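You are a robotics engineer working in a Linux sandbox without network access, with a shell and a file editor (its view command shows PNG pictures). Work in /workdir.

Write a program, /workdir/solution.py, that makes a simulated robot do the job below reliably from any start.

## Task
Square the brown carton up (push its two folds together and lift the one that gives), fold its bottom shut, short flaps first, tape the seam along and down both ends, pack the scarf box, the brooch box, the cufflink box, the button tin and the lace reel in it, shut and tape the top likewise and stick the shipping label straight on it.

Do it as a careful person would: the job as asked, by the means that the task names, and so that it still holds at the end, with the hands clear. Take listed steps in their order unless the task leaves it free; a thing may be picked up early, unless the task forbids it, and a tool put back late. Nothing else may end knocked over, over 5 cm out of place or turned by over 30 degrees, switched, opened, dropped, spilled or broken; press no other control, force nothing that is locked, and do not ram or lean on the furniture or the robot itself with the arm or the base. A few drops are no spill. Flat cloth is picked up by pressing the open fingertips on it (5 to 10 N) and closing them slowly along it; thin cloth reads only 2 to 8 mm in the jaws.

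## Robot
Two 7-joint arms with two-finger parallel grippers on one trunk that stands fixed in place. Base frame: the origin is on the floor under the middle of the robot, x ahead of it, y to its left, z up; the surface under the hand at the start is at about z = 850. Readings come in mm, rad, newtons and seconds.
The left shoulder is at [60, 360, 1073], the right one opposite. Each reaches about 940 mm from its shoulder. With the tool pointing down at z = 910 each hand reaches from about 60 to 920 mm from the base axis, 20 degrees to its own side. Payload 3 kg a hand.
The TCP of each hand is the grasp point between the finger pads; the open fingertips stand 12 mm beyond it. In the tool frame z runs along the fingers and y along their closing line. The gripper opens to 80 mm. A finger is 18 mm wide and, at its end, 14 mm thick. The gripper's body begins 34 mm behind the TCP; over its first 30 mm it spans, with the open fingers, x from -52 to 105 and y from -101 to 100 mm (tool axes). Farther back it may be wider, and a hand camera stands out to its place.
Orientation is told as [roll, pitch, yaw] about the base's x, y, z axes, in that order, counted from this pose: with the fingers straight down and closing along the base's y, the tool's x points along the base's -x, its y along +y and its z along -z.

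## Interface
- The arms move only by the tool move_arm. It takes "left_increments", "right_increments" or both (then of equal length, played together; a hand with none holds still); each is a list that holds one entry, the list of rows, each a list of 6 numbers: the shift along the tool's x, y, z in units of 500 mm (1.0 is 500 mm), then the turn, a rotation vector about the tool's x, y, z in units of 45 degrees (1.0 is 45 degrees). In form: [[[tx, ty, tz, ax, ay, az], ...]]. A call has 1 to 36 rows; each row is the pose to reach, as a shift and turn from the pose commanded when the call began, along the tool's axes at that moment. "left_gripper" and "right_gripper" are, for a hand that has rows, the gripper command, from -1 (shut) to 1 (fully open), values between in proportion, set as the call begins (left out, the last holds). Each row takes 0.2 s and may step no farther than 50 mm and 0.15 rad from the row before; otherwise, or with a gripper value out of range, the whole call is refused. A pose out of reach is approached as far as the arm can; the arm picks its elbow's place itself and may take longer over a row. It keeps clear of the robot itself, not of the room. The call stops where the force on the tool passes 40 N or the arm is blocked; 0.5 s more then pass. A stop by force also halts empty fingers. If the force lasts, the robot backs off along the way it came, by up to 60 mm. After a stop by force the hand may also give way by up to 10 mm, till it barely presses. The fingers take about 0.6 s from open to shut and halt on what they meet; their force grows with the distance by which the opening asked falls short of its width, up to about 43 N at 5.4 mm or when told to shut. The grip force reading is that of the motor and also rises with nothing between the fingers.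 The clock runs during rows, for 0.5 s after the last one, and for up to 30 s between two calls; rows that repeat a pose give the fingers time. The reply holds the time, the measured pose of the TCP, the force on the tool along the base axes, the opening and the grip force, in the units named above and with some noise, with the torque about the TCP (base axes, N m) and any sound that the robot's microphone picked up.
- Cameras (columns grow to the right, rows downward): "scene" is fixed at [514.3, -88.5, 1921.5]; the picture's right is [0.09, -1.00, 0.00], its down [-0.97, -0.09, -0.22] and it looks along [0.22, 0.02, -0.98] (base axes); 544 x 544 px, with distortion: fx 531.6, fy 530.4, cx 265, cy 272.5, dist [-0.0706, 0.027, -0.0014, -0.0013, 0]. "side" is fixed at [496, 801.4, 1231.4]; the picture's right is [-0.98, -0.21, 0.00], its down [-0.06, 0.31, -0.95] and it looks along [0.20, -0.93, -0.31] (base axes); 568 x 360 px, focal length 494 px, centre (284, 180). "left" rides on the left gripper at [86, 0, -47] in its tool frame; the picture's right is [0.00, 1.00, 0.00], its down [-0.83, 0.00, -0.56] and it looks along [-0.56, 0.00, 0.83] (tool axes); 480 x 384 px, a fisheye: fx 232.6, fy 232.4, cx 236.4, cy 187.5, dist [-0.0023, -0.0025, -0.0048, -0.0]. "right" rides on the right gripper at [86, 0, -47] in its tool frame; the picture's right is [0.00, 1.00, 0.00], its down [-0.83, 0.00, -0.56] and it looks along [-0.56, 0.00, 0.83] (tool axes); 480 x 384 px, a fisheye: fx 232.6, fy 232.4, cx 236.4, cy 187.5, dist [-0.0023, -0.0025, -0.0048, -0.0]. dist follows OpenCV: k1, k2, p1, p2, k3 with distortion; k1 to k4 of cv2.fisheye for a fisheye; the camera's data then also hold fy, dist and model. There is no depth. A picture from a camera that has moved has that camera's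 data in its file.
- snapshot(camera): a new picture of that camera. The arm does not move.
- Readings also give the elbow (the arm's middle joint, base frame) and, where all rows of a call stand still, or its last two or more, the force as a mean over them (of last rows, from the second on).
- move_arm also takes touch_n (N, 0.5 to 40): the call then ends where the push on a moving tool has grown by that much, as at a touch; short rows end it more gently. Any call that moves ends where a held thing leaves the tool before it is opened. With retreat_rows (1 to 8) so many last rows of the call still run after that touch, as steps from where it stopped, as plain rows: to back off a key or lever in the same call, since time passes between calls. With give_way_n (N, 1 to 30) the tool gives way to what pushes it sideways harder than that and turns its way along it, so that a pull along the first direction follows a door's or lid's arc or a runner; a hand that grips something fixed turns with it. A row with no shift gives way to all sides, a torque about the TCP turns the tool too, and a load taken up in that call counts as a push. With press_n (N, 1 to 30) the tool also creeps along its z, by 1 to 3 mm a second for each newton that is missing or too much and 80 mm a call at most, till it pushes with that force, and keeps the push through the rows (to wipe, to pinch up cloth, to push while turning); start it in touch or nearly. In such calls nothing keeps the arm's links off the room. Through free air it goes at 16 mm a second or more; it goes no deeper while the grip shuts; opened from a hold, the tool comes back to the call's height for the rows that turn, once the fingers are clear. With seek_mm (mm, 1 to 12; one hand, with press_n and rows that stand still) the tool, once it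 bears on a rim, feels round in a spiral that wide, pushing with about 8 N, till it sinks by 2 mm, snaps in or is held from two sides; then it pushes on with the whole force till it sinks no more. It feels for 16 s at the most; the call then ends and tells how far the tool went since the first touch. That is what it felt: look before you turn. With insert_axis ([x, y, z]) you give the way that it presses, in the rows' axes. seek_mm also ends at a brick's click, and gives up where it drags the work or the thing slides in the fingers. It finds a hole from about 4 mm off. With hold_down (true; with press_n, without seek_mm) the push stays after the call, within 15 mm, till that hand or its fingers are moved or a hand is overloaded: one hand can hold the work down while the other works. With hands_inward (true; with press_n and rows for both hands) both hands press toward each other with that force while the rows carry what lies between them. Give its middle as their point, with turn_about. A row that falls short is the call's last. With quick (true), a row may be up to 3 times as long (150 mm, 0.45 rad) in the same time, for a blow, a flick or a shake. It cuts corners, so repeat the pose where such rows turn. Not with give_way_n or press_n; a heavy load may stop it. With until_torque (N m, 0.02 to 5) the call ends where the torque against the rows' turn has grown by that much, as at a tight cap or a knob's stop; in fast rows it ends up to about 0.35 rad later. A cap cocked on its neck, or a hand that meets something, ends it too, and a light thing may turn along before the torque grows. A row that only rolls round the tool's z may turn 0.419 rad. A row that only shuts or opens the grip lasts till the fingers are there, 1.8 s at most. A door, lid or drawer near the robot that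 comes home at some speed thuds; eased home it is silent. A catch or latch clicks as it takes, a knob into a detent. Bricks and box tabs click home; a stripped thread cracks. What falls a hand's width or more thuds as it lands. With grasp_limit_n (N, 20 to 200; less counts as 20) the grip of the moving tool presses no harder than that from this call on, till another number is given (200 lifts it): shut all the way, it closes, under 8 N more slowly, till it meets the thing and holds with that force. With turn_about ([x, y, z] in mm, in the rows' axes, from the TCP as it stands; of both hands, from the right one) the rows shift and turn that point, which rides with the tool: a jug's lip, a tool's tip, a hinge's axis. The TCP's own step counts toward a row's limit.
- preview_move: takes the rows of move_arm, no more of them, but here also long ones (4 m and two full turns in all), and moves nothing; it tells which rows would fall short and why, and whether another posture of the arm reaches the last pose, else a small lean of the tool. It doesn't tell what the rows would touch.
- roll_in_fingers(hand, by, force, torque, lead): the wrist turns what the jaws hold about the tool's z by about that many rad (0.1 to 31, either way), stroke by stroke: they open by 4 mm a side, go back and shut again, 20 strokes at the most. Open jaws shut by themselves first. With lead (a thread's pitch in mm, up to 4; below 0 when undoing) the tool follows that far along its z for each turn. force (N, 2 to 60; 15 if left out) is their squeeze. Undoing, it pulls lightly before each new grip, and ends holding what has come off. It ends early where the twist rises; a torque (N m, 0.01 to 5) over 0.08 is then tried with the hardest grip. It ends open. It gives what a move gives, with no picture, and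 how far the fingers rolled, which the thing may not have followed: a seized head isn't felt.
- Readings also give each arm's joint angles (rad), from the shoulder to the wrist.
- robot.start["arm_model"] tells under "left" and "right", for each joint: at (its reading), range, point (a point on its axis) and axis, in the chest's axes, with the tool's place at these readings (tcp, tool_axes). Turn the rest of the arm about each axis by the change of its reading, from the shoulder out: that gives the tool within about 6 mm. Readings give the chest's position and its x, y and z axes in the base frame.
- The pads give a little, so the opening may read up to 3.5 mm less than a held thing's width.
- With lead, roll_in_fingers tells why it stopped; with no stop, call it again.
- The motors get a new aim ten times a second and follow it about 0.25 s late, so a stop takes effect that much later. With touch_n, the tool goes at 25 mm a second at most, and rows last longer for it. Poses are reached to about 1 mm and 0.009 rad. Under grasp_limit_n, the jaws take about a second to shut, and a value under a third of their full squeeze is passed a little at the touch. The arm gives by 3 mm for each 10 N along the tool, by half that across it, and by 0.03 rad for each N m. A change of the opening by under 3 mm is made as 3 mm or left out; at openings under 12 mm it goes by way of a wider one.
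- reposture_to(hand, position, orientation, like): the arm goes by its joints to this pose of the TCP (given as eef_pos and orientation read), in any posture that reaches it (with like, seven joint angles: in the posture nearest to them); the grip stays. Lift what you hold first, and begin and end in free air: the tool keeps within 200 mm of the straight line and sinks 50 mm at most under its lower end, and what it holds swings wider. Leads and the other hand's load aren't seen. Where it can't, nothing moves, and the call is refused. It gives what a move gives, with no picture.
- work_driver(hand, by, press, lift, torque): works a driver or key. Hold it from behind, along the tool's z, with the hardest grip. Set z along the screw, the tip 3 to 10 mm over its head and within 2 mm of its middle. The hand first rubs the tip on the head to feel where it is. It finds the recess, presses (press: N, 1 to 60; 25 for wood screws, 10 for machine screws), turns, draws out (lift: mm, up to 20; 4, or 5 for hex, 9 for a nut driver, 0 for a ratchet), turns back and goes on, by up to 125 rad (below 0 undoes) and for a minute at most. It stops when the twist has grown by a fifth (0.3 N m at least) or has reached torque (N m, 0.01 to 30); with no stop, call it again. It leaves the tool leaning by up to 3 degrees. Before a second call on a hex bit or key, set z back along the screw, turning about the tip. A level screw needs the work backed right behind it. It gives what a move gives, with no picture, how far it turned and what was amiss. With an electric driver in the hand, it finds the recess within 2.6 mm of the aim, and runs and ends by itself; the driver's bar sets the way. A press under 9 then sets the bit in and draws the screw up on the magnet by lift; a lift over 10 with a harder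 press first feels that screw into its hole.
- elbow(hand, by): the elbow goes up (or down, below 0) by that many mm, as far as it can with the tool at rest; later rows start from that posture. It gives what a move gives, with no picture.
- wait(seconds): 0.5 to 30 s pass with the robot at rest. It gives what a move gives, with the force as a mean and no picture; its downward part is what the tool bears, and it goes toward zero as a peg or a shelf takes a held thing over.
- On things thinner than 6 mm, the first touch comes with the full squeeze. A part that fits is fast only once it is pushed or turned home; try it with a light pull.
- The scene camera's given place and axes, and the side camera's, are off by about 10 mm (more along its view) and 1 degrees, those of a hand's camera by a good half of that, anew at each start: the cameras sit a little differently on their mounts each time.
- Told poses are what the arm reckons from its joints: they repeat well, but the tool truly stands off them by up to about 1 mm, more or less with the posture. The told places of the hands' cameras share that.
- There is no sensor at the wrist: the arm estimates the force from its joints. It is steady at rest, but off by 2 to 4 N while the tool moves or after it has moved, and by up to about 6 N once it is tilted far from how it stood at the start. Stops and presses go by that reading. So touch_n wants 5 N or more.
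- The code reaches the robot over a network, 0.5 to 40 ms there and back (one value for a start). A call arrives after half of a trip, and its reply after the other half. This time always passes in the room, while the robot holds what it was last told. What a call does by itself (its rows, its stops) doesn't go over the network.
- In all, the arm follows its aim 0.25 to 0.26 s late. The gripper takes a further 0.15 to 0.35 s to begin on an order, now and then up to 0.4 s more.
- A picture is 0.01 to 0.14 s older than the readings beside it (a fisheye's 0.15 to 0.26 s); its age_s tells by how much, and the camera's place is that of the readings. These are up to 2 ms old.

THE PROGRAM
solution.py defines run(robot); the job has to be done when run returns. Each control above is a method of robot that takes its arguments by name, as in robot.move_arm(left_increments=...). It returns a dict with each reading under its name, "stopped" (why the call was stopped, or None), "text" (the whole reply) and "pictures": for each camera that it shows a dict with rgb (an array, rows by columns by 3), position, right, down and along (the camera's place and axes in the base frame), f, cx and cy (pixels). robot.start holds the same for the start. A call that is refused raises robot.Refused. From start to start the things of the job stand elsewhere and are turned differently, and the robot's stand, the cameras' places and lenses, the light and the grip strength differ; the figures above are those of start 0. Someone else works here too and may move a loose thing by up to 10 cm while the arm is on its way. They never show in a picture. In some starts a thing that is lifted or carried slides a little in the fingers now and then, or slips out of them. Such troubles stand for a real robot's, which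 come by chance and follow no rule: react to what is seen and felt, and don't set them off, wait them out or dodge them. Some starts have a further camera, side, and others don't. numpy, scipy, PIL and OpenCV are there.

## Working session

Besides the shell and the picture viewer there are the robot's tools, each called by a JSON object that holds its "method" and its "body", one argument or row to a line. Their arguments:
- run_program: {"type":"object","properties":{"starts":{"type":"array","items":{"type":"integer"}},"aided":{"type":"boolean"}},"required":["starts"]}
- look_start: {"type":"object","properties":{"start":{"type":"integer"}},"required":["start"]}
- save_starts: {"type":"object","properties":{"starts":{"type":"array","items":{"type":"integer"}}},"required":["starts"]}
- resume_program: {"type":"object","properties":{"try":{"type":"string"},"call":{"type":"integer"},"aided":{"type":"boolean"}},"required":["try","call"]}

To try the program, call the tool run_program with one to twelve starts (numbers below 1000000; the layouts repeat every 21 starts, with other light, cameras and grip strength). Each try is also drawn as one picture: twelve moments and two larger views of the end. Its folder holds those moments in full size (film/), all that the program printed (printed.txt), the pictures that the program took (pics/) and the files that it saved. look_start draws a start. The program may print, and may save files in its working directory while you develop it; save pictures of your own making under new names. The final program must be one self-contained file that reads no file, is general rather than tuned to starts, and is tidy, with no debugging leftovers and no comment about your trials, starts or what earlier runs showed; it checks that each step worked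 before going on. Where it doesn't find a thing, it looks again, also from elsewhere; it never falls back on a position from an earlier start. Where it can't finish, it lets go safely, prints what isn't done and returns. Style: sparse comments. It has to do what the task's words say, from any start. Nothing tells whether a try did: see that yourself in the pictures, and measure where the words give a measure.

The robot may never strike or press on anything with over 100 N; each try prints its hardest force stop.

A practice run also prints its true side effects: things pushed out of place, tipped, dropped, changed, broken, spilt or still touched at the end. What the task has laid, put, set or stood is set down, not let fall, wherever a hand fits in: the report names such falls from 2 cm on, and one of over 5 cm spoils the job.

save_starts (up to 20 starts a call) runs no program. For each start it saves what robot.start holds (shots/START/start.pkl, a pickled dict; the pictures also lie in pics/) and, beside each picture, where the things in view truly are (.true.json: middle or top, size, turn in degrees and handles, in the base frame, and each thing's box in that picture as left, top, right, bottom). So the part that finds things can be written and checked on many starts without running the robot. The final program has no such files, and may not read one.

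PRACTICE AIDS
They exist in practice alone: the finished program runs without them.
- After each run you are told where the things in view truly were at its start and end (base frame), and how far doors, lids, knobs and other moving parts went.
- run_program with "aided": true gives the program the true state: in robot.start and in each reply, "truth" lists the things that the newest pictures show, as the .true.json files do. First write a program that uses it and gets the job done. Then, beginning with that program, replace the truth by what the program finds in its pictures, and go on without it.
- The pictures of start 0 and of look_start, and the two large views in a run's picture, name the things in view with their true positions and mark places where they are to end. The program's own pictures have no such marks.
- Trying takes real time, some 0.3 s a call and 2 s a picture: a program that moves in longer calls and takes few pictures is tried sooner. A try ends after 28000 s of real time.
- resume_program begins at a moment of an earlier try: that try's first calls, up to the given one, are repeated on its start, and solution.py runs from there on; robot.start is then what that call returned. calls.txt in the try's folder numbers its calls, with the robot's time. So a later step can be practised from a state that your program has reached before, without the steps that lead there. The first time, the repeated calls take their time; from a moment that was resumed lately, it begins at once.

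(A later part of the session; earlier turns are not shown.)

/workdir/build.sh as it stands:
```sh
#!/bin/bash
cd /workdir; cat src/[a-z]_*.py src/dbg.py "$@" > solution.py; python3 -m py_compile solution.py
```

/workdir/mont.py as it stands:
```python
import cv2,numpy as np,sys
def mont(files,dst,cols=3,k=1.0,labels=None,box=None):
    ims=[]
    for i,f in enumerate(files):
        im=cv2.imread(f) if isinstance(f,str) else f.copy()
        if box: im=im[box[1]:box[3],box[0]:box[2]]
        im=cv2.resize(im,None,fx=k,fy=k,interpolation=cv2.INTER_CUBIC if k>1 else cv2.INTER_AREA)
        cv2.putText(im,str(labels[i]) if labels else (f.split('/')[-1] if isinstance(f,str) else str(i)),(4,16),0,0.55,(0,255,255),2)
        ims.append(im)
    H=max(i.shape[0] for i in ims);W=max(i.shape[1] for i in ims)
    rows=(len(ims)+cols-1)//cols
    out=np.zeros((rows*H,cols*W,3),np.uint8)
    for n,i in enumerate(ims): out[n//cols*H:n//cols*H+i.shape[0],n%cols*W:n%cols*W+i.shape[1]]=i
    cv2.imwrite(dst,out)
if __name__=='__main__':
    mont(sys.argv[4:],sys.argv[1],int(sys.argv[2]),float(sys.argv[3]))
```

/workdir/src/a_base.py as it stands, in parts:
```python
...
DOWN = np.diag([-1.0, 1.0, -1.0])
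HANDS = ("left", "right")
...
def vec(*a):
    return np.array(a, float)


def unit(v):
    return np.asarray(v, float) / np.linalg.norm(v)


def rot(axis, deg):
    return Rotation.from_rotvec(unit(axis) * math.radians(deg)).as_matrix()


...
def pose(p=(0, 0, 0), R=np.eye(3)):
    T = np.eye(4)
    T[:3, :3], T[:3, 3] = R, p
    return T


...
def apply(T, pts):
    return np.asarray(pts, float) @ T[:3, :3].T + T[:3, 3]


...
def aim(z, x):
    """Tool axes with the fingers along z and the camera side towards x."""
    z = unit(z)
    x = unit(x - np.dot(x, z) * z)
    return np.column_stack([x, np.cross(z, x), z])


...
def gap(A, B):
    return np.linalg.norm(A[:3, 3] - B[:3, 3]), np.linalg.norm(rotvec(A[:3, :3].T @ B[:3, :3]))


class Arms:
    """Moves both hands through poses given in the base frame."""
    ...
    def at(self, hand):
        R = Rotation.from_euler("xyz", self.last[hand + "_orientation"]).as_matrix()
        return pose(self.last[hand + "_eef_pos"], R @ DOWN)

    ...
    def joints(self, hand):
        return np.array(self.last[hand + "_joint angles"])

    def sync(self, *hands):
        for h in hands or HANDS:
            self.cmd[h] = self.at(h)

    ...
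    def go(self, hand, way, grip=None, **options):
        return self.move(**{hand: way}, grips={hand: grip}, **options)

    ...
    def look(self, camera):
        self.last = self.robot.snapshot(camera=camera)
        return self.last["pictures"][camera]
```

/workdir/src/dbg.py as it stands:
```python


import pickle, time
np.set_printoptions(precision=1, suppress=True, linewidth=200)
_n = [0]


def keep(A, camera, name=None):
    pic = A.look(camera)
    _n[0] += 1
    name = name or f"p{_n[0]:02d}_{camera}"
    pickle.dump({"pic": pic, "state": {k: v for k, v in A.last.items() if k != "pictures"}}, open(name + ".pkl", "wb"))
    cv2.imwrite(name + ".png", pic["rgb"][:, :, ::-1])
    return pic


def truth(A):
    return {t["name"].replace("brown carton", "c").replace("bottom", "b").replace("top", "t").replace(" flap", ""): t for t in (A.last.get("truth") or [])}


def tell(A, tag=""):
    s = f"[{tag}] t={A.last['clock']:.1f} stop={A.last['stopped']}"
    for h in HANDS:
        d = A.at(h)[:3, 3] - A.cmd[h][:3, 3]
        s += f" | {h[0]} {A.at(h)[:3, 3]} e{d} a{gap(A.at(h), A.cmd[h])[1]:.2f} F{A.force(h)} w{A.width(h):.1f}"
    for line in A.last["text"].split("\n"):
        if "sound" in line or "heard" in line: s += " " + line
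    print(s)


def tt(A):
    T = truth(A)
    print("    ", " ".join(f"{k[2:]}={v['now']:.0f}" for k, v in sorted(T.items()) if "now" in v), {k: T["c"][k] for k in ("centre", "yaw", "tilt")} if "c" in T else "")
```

View /workdir/v/a.png

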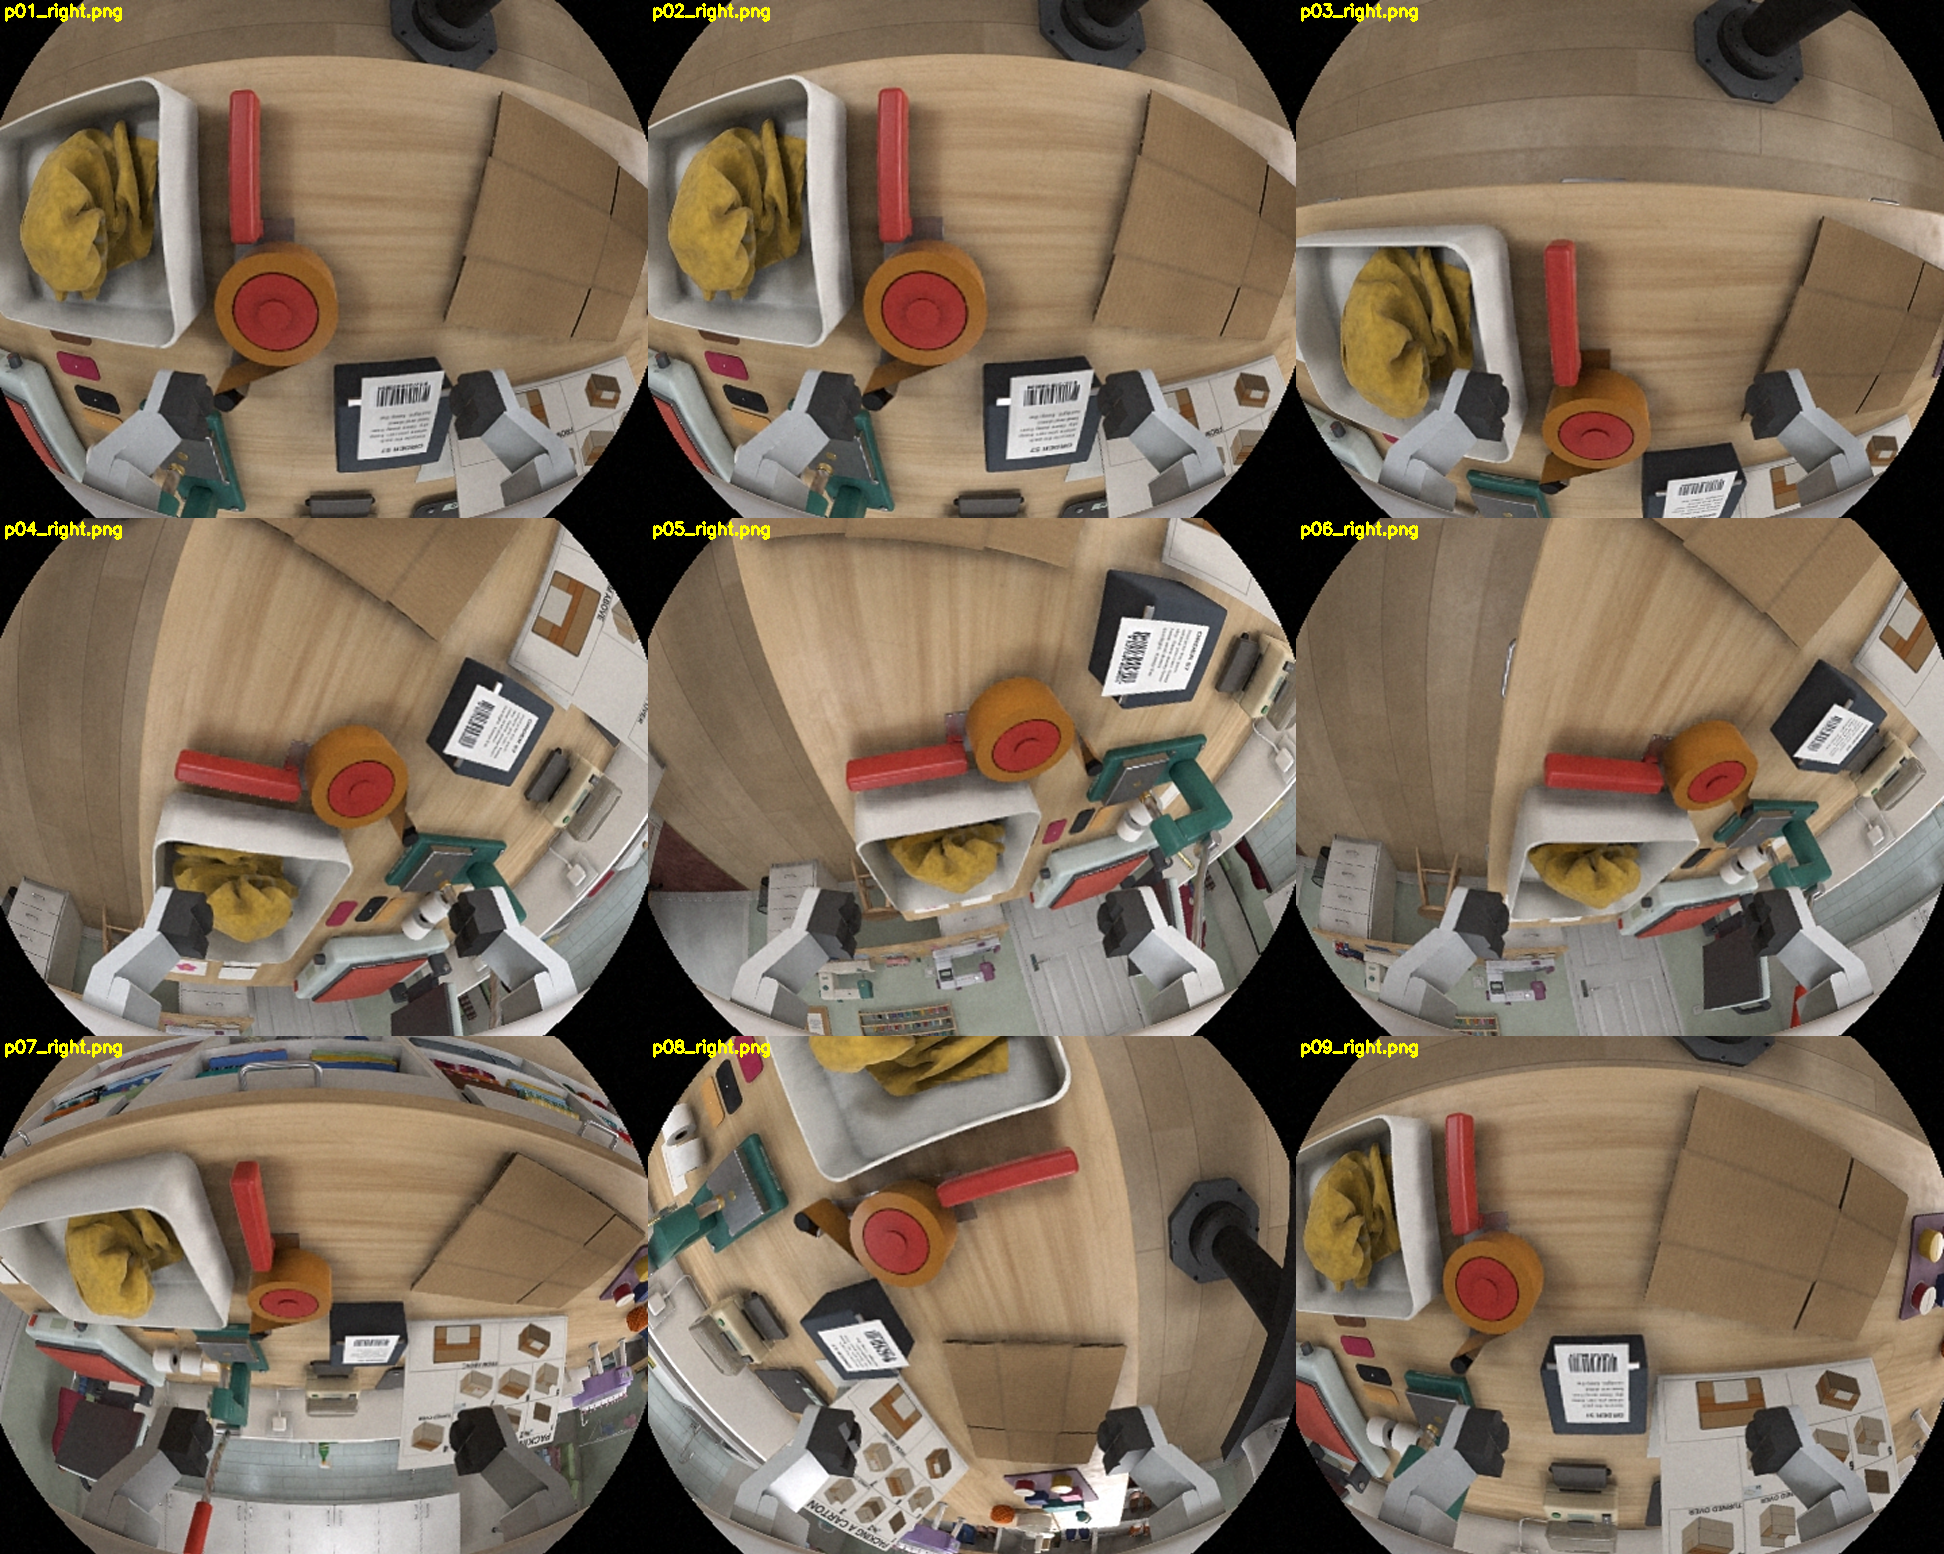

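```bash
cd /workdir; cat > src/b_kin.py <<'E'


class Chain:
    """Kinematics of one arm in the base frame."""

    def __init__(self, start, hand):
        model = start["arm_model"][hand]
        chest = pose(start["chest position"], np.array(start["chest axes"]).T)
        self.zero = np.array(model["at"])
        self.low, self.high = np.array(model["range"]).T
        self.points = apply(chest, model["point"])
        self.axes = np.array([chest[:3, :3] @ unit(a) for a in model["axis"]])
        axes = Rotation.from_matrix(np.array(model["tool_axes"]).T).as_matrix()
        self.tool = chest @ pose(model["tcp"], axes)

    def forward(self, q):
        T, points, axes = np.eye(4), [], []
        for p, a, angle in zip(self.points, self.axes, q - self.zero):
            points.append(apply(T, p))
            axes.append(T[:3, :3] @ a)
            R = cv2.Rodrigues(a * angle)[0]
            T = T @ pose(p - R @ p, R)
        return T @ self.tool, np.array(points), np.array(axes)

    def solve(self, goal, q, margin=0.05, rounds=60):
        """Joint angles near q for a pose, and how far (mm) they miss it."""
        q = np.array(q, float)
        low, high = self.low + margin, self.high - margin
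        for _ in range(rounds):
            T, points, axes = self.forward(q)
            error = np.r_[goal[:3, 3] - T[:3, 3], 300 * cv2.Rodrigues(goal[:3, :3] @ T[:3, :3].T)[0].ravel()]
            if np.linalg.norm(error) < 0.3:
                break
            J = np.vstack([np.cross(axes, T[:3, 3] - points).T, 300 * axes.T])
            for _ in range(2):
                dq = J.T @ np.linalg.solve(J @ J.T + 100 * np.eye(6), error)
                J[:, ((q <= low) & (dq < 0)) | ((q >= high) & (dq > 0))] = 0
            q = np.clip(q + dq * min(1, 0.3 / (np.abs(dq).max() + 1e-9)), low, high)
        return q, np.linalg.norm(error)
E
cat > dev.py <<'E'
import glob,pickle,json,sys
for _f in sorted(glob.glob('/workdir/src/[a-z]_*.py')): exec(compile(open(_f).read(),_f,'exec'))
np.set_printoptions(precision=2, suppress=True, linewidth=200)
def start(i): return pickle.load(open(f'/workdir/shots/{i}/start.pkl','rb'))
def true(i):
    T={}
    for f in glob.glob(f'/workdir/shots/{i}/pics/*.true.json'):
        for t in json.load(open(f))['things']: T[t['name']]=t
    return T
S0=start(0)
CH={h:Chain(S0,h) for h in HANDS}
def load(f): return pickle.load(open(f,'rb'))
def iks(h,T,n=30,seed=0):
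    rng=np.random.default_rng(seed);c=CH[h];out=[]
    for k in range(n):
        q0=c.zero if k==0 else rng.uniform(c.low,c.high)
        q,e=c.solve(T,q0,rounds=100)
        if e<1: out.append(q)
    return out
E
python3 - <<'E'
exec(open('/workdir/dev.py').read())
for k in range(1,12):
    s=load(f'runs/003_start0/p{k:02d}_right.pkl')['state']
    q=np.array(s['right_joint angles'])
    print(q,CH['right'].forward(q)[0][:3,3]-s['right_eef_pos'],s['right_elbow'])
print(load(f'runs/003_start0/p01_right.pkl')['state']['text'])
for h in HANDS:
    T,p,a=CH[h].forward(np.zeros(7));print(T,p,a)
E
```

```text
Traceback (most recent call last):
  File "<stdin>", line 4, in <module>
KeyError: 'right_joint angles'
```

```bash
cd /workdir; python3 - <<'E'
exec(open('/workdir/dev.py').read())
s=load(f'runs/003_start0/p01_right.pkl')['state']
print({k:v for k,v in s.items() if k!='truth'})
E
sed -n 21p runs/003_start0/printed.txt
```

```text
{'stopped': None, 'text': 'taken', 'taken': ''}
chest axes: [[1.0, 0.0, 0.0], [0.0, 1.0, 0.0], [0.0, 0.0, 1.0]] dict_keys(['stopped', 'text', 'clock', 'left_eef_pos', 'left_orientation', 'left_force', 'left_torque', 'left_grip_width', 'left_grasp_force', 'left_joint angles', 'left_elbow', 'right_eef_pos', 'right_orientation', 'right_force', 'right_torque', 'right_grip_width', 'right_grasp_force', 'right_joint angles', 'right_elbow', "right joints allow a turn about the tool's z of", 'chest position', 'chest axes', 'truth', 'pictures']) dict_keys([])
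```

```bash
cd /workdir; python3 - <<'E'
import re
s=open('src/a_base.py').read()
s=s.replace('''        self.last = self.robot.snapshot(camera=camera)
        return self.last["pictures"][camera]''','''        return self.robot.snapshot(camera=camera)["pictures"][camera]''')
open('src/a_base.py','w').write(s)
s=open('src/dbg.py').read()
s=s.replace('''_n = [0]
''','''_n = [0]
_log = open("log.txt", "w", buffering=1)
_print = print


def print(*a):
    _print(*a, file=_log)


def cam_pose(target, dist, az, el, roll=0):
    d = vec(math.cos(math.radians(el))*math.cos(math.radians(az)), math.cos(math.radians(el))*math.sin(math.radians(az)), -math.sin(math.radians(el)))
    c = target - d*dist
    h = vec(math.cos(math.radians(az)), math.sin(math.radians(az)), 0)
    side = rot(d, roll) @ np.cross(Z, h)
    z = rot(side, 34.1) @ d
    R = aim(z, rot(side, 90) @ z)
    return pose(c - R @ vec(86, 0, -47), R)
''')
s=s.replace('''        if "sound" in line or "heard" in line: s += " " + line''','''        if not line.startswith(("clock", "left_", "right_", "chest", "right joints", "left joints")): s += " // " + line''')
open('src/dbg.py','w').write(s)
E
cat > exp/e1.py <<'E'


def run(robot):
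    A = Arms(robot)
    A.go("right", pose(vec(600, -450, 1120), DOWN))
    C = Chain(robot.start, "right")
    for k, T in enumerate([pose(vec(820,-540,960),DOWN), pose(vec(860,-560,940),rot(Y,-15)@DOWN), pose(vec(860,-560,960),rot(Z,-60)@DOWN), pose(vec(840,-560,945),rot(Z,-90)@rot(Y,-15)@DOWN),
          pose(vec(840,-560,950),rot(Z,80)@rot(Y,-15)@DOWN), pose(vec(800,-560,1000),DOWN), pose(vec(720,-520,950),DOWN), pose(vec(720,-500,960),rot(Z,-90)@rot(Y,-20)@DOWN),
          pose(vec(800,-420,1000),rot(Y,-20)@DOWN), pose(vec(790,-420,920),rot(Y,-50)@DOWN),pose(vec(790,-420,1020),rot(Y,-50)@DOWN), pose(vec(1000,-420,1200),rot(Y,0)@DOWN)]):
        print(C.solve(T, A.joints("right")))
        A.go("right", T)
        tell(A, k)
        print(A.joints("right").round(2).tolist(), C.forward(A.joints("right"))[0][:3,3]-A.at("right")[:3,3])
        if gap(A.at("right"),A.cmd["right"])[0]>4: A.sync("right")
        keep(A, "right")
    print(A.last["text"])
E
./build.sh exp/e1.py
```

```text
(no output)
```

{"method": "run_program", "body": {
  "starts": [0]
}}

```text
start 0: the program ran to its end; ended at 34 s after 25 calls; force stops 0; side effects: none; picture: runs/004_start0/film.png
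truly, at the start (base frame, mm): brown carton middle [748.0, -86.0, 852.0], turned -102.0 degrees; scarf box middle [729.0, 293.0, 872.0], turned 11.0 degrees; brown carton inside top [705.0, -77.0, 928.0], turned -102.0 degrees; brooch box middle [698.0, 201.0, 871.0], turned 11.0 degrees; cufflink box middle [793.0, 219.0, 873.0], turned 11.0 degrees; button tin middle [715.0, 119.0, 873.0], turned 11.0 degrees; lace reel middle [809.0, 138.0, 873.0], turned 11.0 degrees; shipping label middle [895.0, -419.0, 925.0], turned -88.0 degrees; brown carton back bottom flap middle [630.0, -214.0, 861.0], turned to 0.0 degrees (shut 90.0, open 0.0); brown carton back wall middle [717.0, -232.0, 861.0], turned to 178.0 degrees (shut 90.0, open 0.0); brown carton front bottom flap middle [661.0, -67.0, 852.0], turned to 0.0 degrees (shut 90.0, open 0.0); brown carton left bottom flap middle [672.0, -34.0, 858.0], turned to 0.0 degrees (shut 90.0, open 0.0); brown carton back top flap middle [804.0, -251.0, 861.0], turned to 0.0 degrees (shut 90.0, open 0.0); brown carton left wall middle [756.0, -51.0, 858.0], turned to 2.0 degrees (shut 90.0, open 0.0); brown carton front top flap middle [835.0, -104.0, 852.0], turned to 0.0 degrees (shut 90.0, open 0.0); brown carton left top flap middle [839.0, -69.0, 858.0], turned to 0.0 degrees (shut 90.0, open 0.0)
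truly, at the end (base frame, mm): brown carton middle [748.0, -86.0, 852.0], turned -102.0 degrees; scarf box middle [729.0, 293.0, 872.0], turned 11.0 degrees; brown carton inside top [705.0, -77.0, 928.0], turned -102.0 degrees; brooch box middle [698.0, 201.0, 871.0], turned 11.0 degrees; cufflink box middle [793.0, 219.0, 873.0], turned 11.0 degrees; button tin middle [715.0, 119.0, 873.0], turned 11.0 degrees; lace reel middle [809.0, 138.0, 873.0], turned 11.0 degrees; shipping label middle [895.0, -419.0, 925.0], turned -88.0 degrees; label feeder middle [921.0, -418.0, 887.0], turned -88.0 degrees; eyelet press lever middle [995.0, -680.0, 1149.0], turned to -0.0 degrees (shut 0.0, open 50.0); red tape gun middle [751.0, -544.0, 879.0], turned 0.0 degrees; brown carton right top flap middle [793.0, -284.0, 854.0], turned to -0.0 degrees (shut 90.0, open 0.0); eyelet press ram middle [1020.0, -680.0, 959.0], slid to -0.0 (shut 0.0, open 22.0); brown carton back top flap middle [804.0, -251.0, 861.0], turned to 0.0 degrees (shut 90.0, open 0.0); carton leaflet middle [1030.0, -140.0, 983.0], turned -90.0 degrees; brown carton back wall middle [717.0, -232.0, 861.0], turned to 178.0 degrees (shut 90.0, open 0.0)
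truly, parts that move: brown carton back bottom flap turns from 90 (shut) to 0 (open) degrees: 0 at the start, 0 to 0 on the way, 0 at the end; brown carton back wall turns from 90 (shut) to 0 (open) degrees: 178 at the start, 178 to 178 on the way, 178 at the end; brown carton front bottom flap turns from 90 (shut) to 0 (open) degrees: 0 at the start, 0 to 0 on the way, 0 at the end; brown carton left bottom flap turns from 90 (shut) to 0 (open) degrees: 0 at the start, 0 to 0 on the way, 0 at the end; brown carton back top flap turns from 90 (shut) to 0 (open) degrees: 0 at the start, 0 to 0 on the way, 0 at the end; brown carton left wall turns from 90 (shut) to 0 (open) degrees: 2 at the start, 2 to 2 on the way, 2 at the end; brown carton front top flap turns from 90 (shut) to 0 (open) degrees: 0 at the start, 0 to 0 on the way, 0 at the end; brown carton left top flap turns from 90 (shut) to 0 (open) degrees: 0 at the start, 0 to 0 on the way, 0 at the end
```

```bash
cd /workdir; R=runs/004_start0; cut -c1-420 $R/log.txt | sed 's/| l [^|]*//' | head -38; python3 mont.py v/a.png 3 1.3 $R/p0[1-9]_right.png
```

```text
(array([-0.1,  0.9, -0.2,  0.9,  0.1,  1.3, -0.3]), np.float64(0.2235645077850959))
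[0] t=5.5 stop=None | r [ 818.6 -540.7  960.8] e[-1.4 -0.7  0.8] a0.00 F[ 0.1  0.1 -0.4] w80.1
[-0.16, 0.92, -0.14, 0.95, 0.12, 1.28, -0.28] [ 0.2 -0.1 -1. ]
(array([-0.2,  0.9, -0.1,  1.1,  0.2,  0.9, -0.3]), np.float64(0.008295302589532077))
[1] t=6.8 stop=None | r [ 858.9 -560.9  940.4] e[-1.1 -0.9  0.4] a0.01 F[-0.3  1.3  2.3] w80.1
[-0.2, 0.93, -0.1, 1.05, 0.18, 0.92, -0.34] [0.4 1.4 0.4]
(array([-0.2,  1.3, -0. ,  0.2,  0. ,  1.6,  0.8]), np.float64(20.601447246124494))
[2] t=8.8 stop=None | r [ 856.8 -560.3  953.3] e[-3.2 -0.3 -6.7] a0.37 F[0.6 0.  1.2] w80.1 // right hand out of reach, approached as far as the arm can: row 7 (row 7: the arm is stretched; short by 3.0 mm and 0.14 rad)
[-0.19, 1.19, -0.19, 0.5, 0.17, 1.36, 0.41] [0.5 0.2 0.5]
(array([ 0. ,  1.1, -0.4,  0.8,  0.1,  1.3,  1.3]), np.float64(0.017876695198214308))
[3] t=10.8 stop=None | r [ 841.  -559.2  945. ] e[1.  0.8 0. ] a0.01 F[ 0.7 -1.2  0.8] w80.1
[-0.05, 1.05, -0.32, 0.81, 0.02, 1.24, 1.36] [ 0.1  1.1 -0. ]
(array([-0.4,  1.1,  0.3,  0.7, -0. ,  1.4, -1.7]), np.float64(8.150293870129286))
[4] t=15.9 stop=None | r [ 839.4 -559.2  949.4] e[-0.6  0.8 -0.6] a0.13 F[0.7 0.9 1.5] w80.1 // right hand out of reach, approached as far as the arm can: row 23 (row 23: the arm is stretched; short by 1.0 mm and 0.122 rad)
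[-0.41, 1.23, 0.35, 0.47, -0.07, 1.47, -1.55] [0.3 0.5 0.4]
(array([-0.3,  1.3,  0.6,  0.2, -0.6,  1.7, -0.2]), np.float64(15.380073210468508))
[5] t=19.4 stop=None | r [ 799.5 -554.2  998.7] e[-0.5  5.8 -1.3] a0.13 F[0.2 0.2 0.9] w80.1
[-0.3, 0.8, 0.07, 1.05, -0.05, 1.29, -0.11] [ 0.3  0.2 -0.2]
(array([-0.3,  0.5,  0.1,  1.7, -0.1,  1. , -0.2]), np.float64(0.016776973529623252))
[6] t=21.3 stop=None | r [ 720.8 -519.6  950.4] e[0.8 0.4 0.4] a0.01 F[-1.1  0.9  2.6] w80.1
[-0.31, 0.52, 0.09, 1.65, -0.06, 0.98, -0.2] [ 0.1  0.7 -1. ]
(array([ 0.1,  0.5, -0.3,  1.7, -0.3,  0.9,  1.6]), np.float64(0.06414669938341015))
[7] t=25.2 stop=None | r [ 720.4 -499.9  960.7] e[0.4 0.1 0.7] a0.01 F[ 1.5 -0.5  0.7] w80.1
[0.1, 0.49, -0.28, 1.72, -0.28, 0.92, 1.61] [ 0.2 -0.3 -0.2]
(array([-0.3,  0.5,  0.2,  1.7, -0.1,  0.6, -0. ]), np.float64(0.008098616345428645))
[8] t=28.3 stop=None | r [ 800.5 -420.5 1000.8] e[ 0.5 -0.5  0.8] a0.01 F[ 0.9 -0.3  1.5] w80.1
[-0.26, 0.51, 0.2, 1.66, -0.11, 0.63, -0.03] [ 0.2  0.9 -0.4]
(array([-0.2,  0.6,  0.1,  2. , -0.1, -0.3, -0. ]), np.float64(0.0055115170719207945))
[9] t=30.0 stop=None | r [ 790.3 -419.6  920.8] e[0.3 0.4 0.8] a0.01 F[0.7 0.1 4.1] w80.1
[-0.22, 0.64, 0.12, 1.98, -0.13, -0.34, -0.01] [ 0.5 -0.   0.2]
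(array([-0.3,  0.4,  0.2,  2. , -0.2, -0.2,  0. ]), np.float64(0.0006989685134721719))
[10] t=31.1 stop=None | r [ 790.6 -419.8 1019.3] e[ 0.6  0.2 -0.7] a0.01 F[ 0.8 -0.8  3. ] w80.1
[-0.3, 0.44, 0.21, 2.0, -0.16, -0.16, 0.01] [0.  0.1 0.7]
(array([-0.1,  1. ,  0. ,  0.4, -0. ,  1.6, -0.1]), np.float64(173.09808286308805))
[11] t=33.7 stop=None | r [ 907.  -420.5 1120.6] e[-93.   -0.5 -79.4] a0.39 F[0.3 1.1 1.4] w80.1 // right hand out of reach, approached as far as the arm can: row 4 (row 4: the arm is stretched; short by 5.0 mm and 0.017 rad)
[-0.14, 1.02, 0.22, 0.48, -0.17, 1.26, -0.04] [ 0.1 -0.1 -0.9]
clock: 33.7
left_eef_pos: [468.7, 257.0, 1178.5]
```

View /workdir/v/a.png

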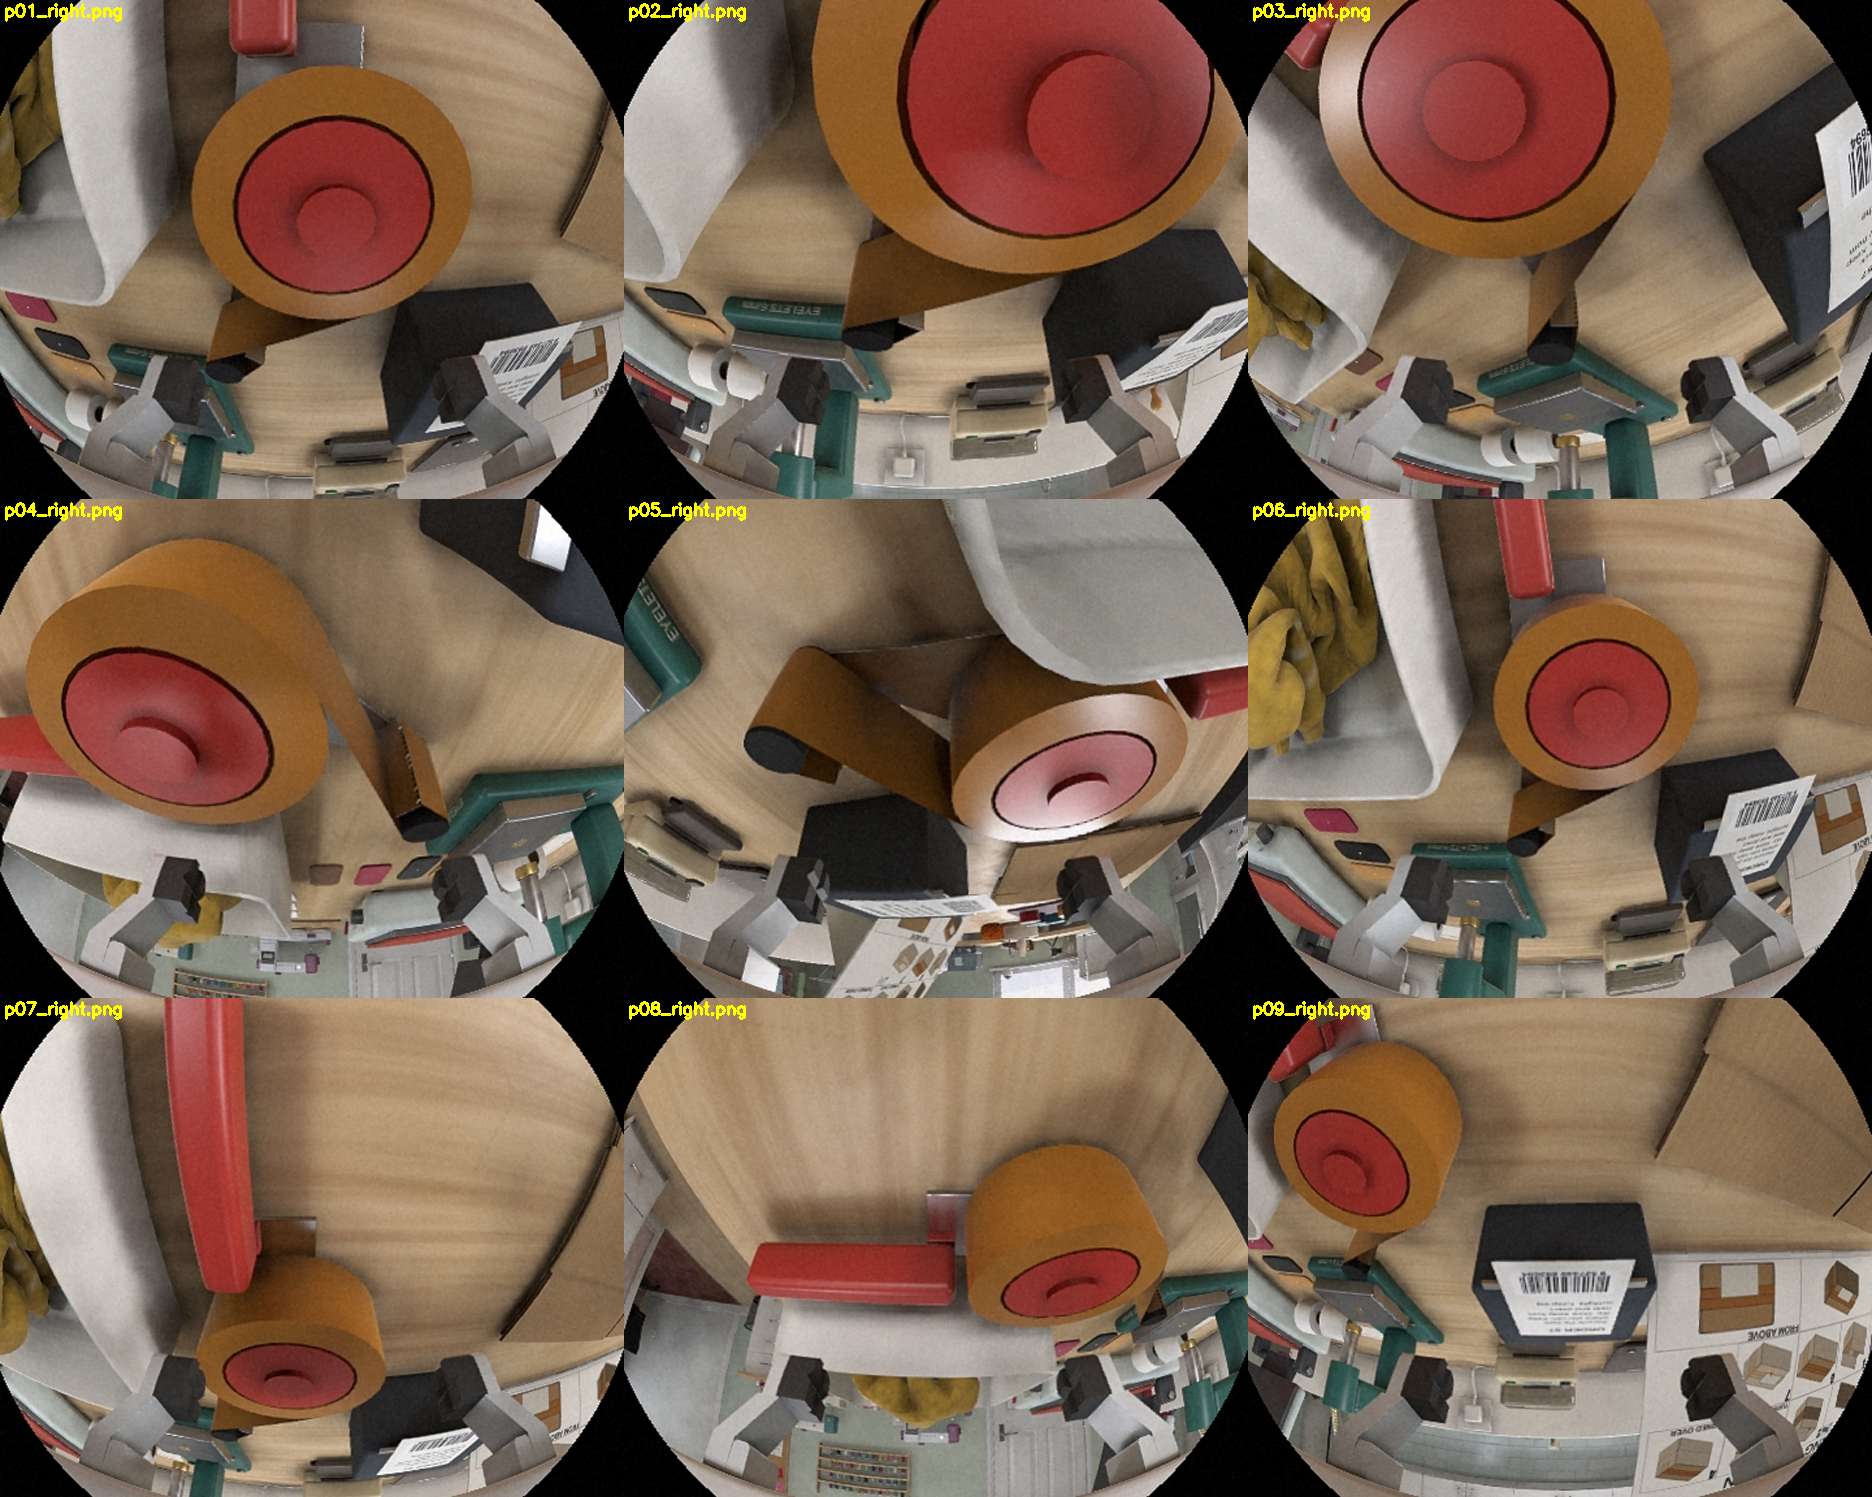

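```bash
cd /workdir; cat > src/c_cam.py <<'E'


def camera_axes(pic):
    return Rotation.from_matrix(np.column_stack([pic["right"], pic["down"], pic["along"]])).as_matrix()


def project(pic, pts):
    """Pixels of base-frame points."""
    c = (np.asarray(pts, float) - pic["position"]) @ camera_axes(pic)
    x, y, z = c[..., 0], c[..., 1], c[..., 2]
    k = pic.get("dist", np.zeros(5))
    if pic.get("model") == "fisheye":
        r = np.hypot(x, y) + 1e-9
        t = np.minimum(np.arctan2(r, z), 1.45)
        s = t * (1 + k[0] * t**2 + k[1] * t**4 + k[2] * t**6 + k[3] * t**8) / r
        u, v = x * s, y * s
    else:
        z = np.maximum(z, 1)
        x, y = np.clip(x / z, -1.2, 1.2), np.clip(y / z, -1.2, 1.2)
        r = x * x + y * y
        s = 1 + k[0] * r + k[1] * r**2 + k[4] * r**3
        u = x * s + 2 * k[2] * x * y + k[3] * (r + 2 * x * x)
        v = y * s + k[2] * (r + 2 * y * y) + 2 * k[3] * x * y
    return np.stack([pic["cx"] + pic["f"] * u, pic["cy"] + pic.get("fy", pic["f"]) * v], -1)


def rays(pic, px):
    """Unit base-frame directions through pixels."""
    px = np.asarray(px, float)
    K = np.array([[pic["f"], 0, pic["cx"]], [0, pic.get("fy", pic["f"]), pic["cy"]], [0, 0, 1]])
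    k = np.asarray(pic.get("dist", np.zeros(5)), float)
    undo = cv2.fisheye.undistortPoints if pic.get("model") == "fisheye" else cv2.undistortPoints
    n = undo(px.reshape(-1, 1, 2), K, k).reshape(-1, 2)
    d = np.column_stack([n, np.ones(len(n))]) @ camera_axes(pic).T
    return (d / np.linalg.norm(d, axis=1, keepdims=True)).reshape(*px.shape[:-1], 3)


def on_level(pic, px, z):
    d = rays(pic, px)
    return pic["position"] + d * ((z - pic["position"][2]) / d[..., 2:])


def sample(pic, pts, image=None):
    px = project(pic, pts).astype(np.float32)
    return cv2.remap(pic["rgb"] if image is None else image, px[..., 0], px[..., 1], cv2.INTER_LINEAR)


def plan_view(pic, T, xs, ys, image=None):
    """The picture laid onto the plane z = 0 of the frame T; rows follow ys, columns xs."""
    gx, gy = np.meshgrid(xs, ys)
    return sample(pic, apply(T, np.stack([gx, gy, 0 * gx], -1)), image)
E
cat >> dev.py <<'E'
def pk(f): return load(f)['pic']
def tri(obs):
    A=np.zeros((3,3));b=np.zeros(3);L=[]
    for pic,px in obs:
        d=rays(pic,np.array(px,float));M=np.eye(3)-np.outer(d,d);A+=M;b+=M@pic['position'];L.append((M,pic['position']))
    p=np.linalg.solve(A,b)
    return p,[round(float(np.linalg.norm(M@(p-c))),1) for M,c in L]
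def gridded(pic,T,xs,ys,k=4,step=10):
    X_=np.arange(xs[0],xs[1],1/k);Y_=np.arange(ys[1],ys[0],-1/k)
    im=plan_view(pic,T,X_,Y_)[:,:,::-1].copy()
    ov=im.copy()
    for x in range(int(np.ceil(xs[0]/step)*step),xs[1],step):
        c=int((x-xs[0])*k);cv2.line(ov,(c,0),(c,im.shape[0]),(255,255,0),1)
    for y in range(int(np.ceil(ys[0]/step)*step),ys[1],step):
        c=int((ys[1]-y)*k);cv2.line(ov,(0,c),(im.shape[1],c),(255,255,0),1)
    im=cv2.addWeighted(im,.75,ov,.25,0)
    for x in range(int(np.ceil(xs[0]/step/2)*step*2),xs[1],step*2): cv2.putText(im,str(x),(int((x-xs[0])*k)-12,im.shape[0]-4),0,.4,(0,255,255),1)
    for y in range(int(np.ceil(ys[0]/step/2)*step*2),ys[1],step*2): cv2.putText(im,str(y),(0,int((ys[1]-y)*k)+4),0,.4,(0,255,255),1)
    return im
from mont import mont
E
python3 - <<'E'
exec(open('/workdir/dev.py').read())
P={k:pk(f'runs/004_start0/p{k:02d}_right.pkl') for k in range(1,13)}
def m(k,x,y): return P[k],((x-(k-1)%3*624)/1.3,(y-(k-1)//3*499)/1.3)
print('roller top',tri([m(1,228,367),m(2,868,338),m(3,1551,347),m(4,422,826),m(5,775,750),m(6,1524,843)]))
print('hub top',tri([m(1,336,224),m(2,1091,118),m(3,1473,110),m(4,157,757),m(5,1080,798),m(6,1597,714)]))
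ims=[gridded(P[k],pose((0,0,z)),(760,910),(-610,-470),4) for k,z in [(3,903),(4,903),(5,903),(5,853),(4,853),(6,903)]]
mont(ims,'v/a.png',3)
E
```

```text
roller top (array([ 892.87, -590.78,  909.8 ]), [1.0, 0.1, 1.2, 3.2, 2.7, 0.7])
hub top (array([ 787.42, -532.5 ,  914.9 ]), [1.4, 2.9, 1.6, 5.4, 5.1, 1.1])
```

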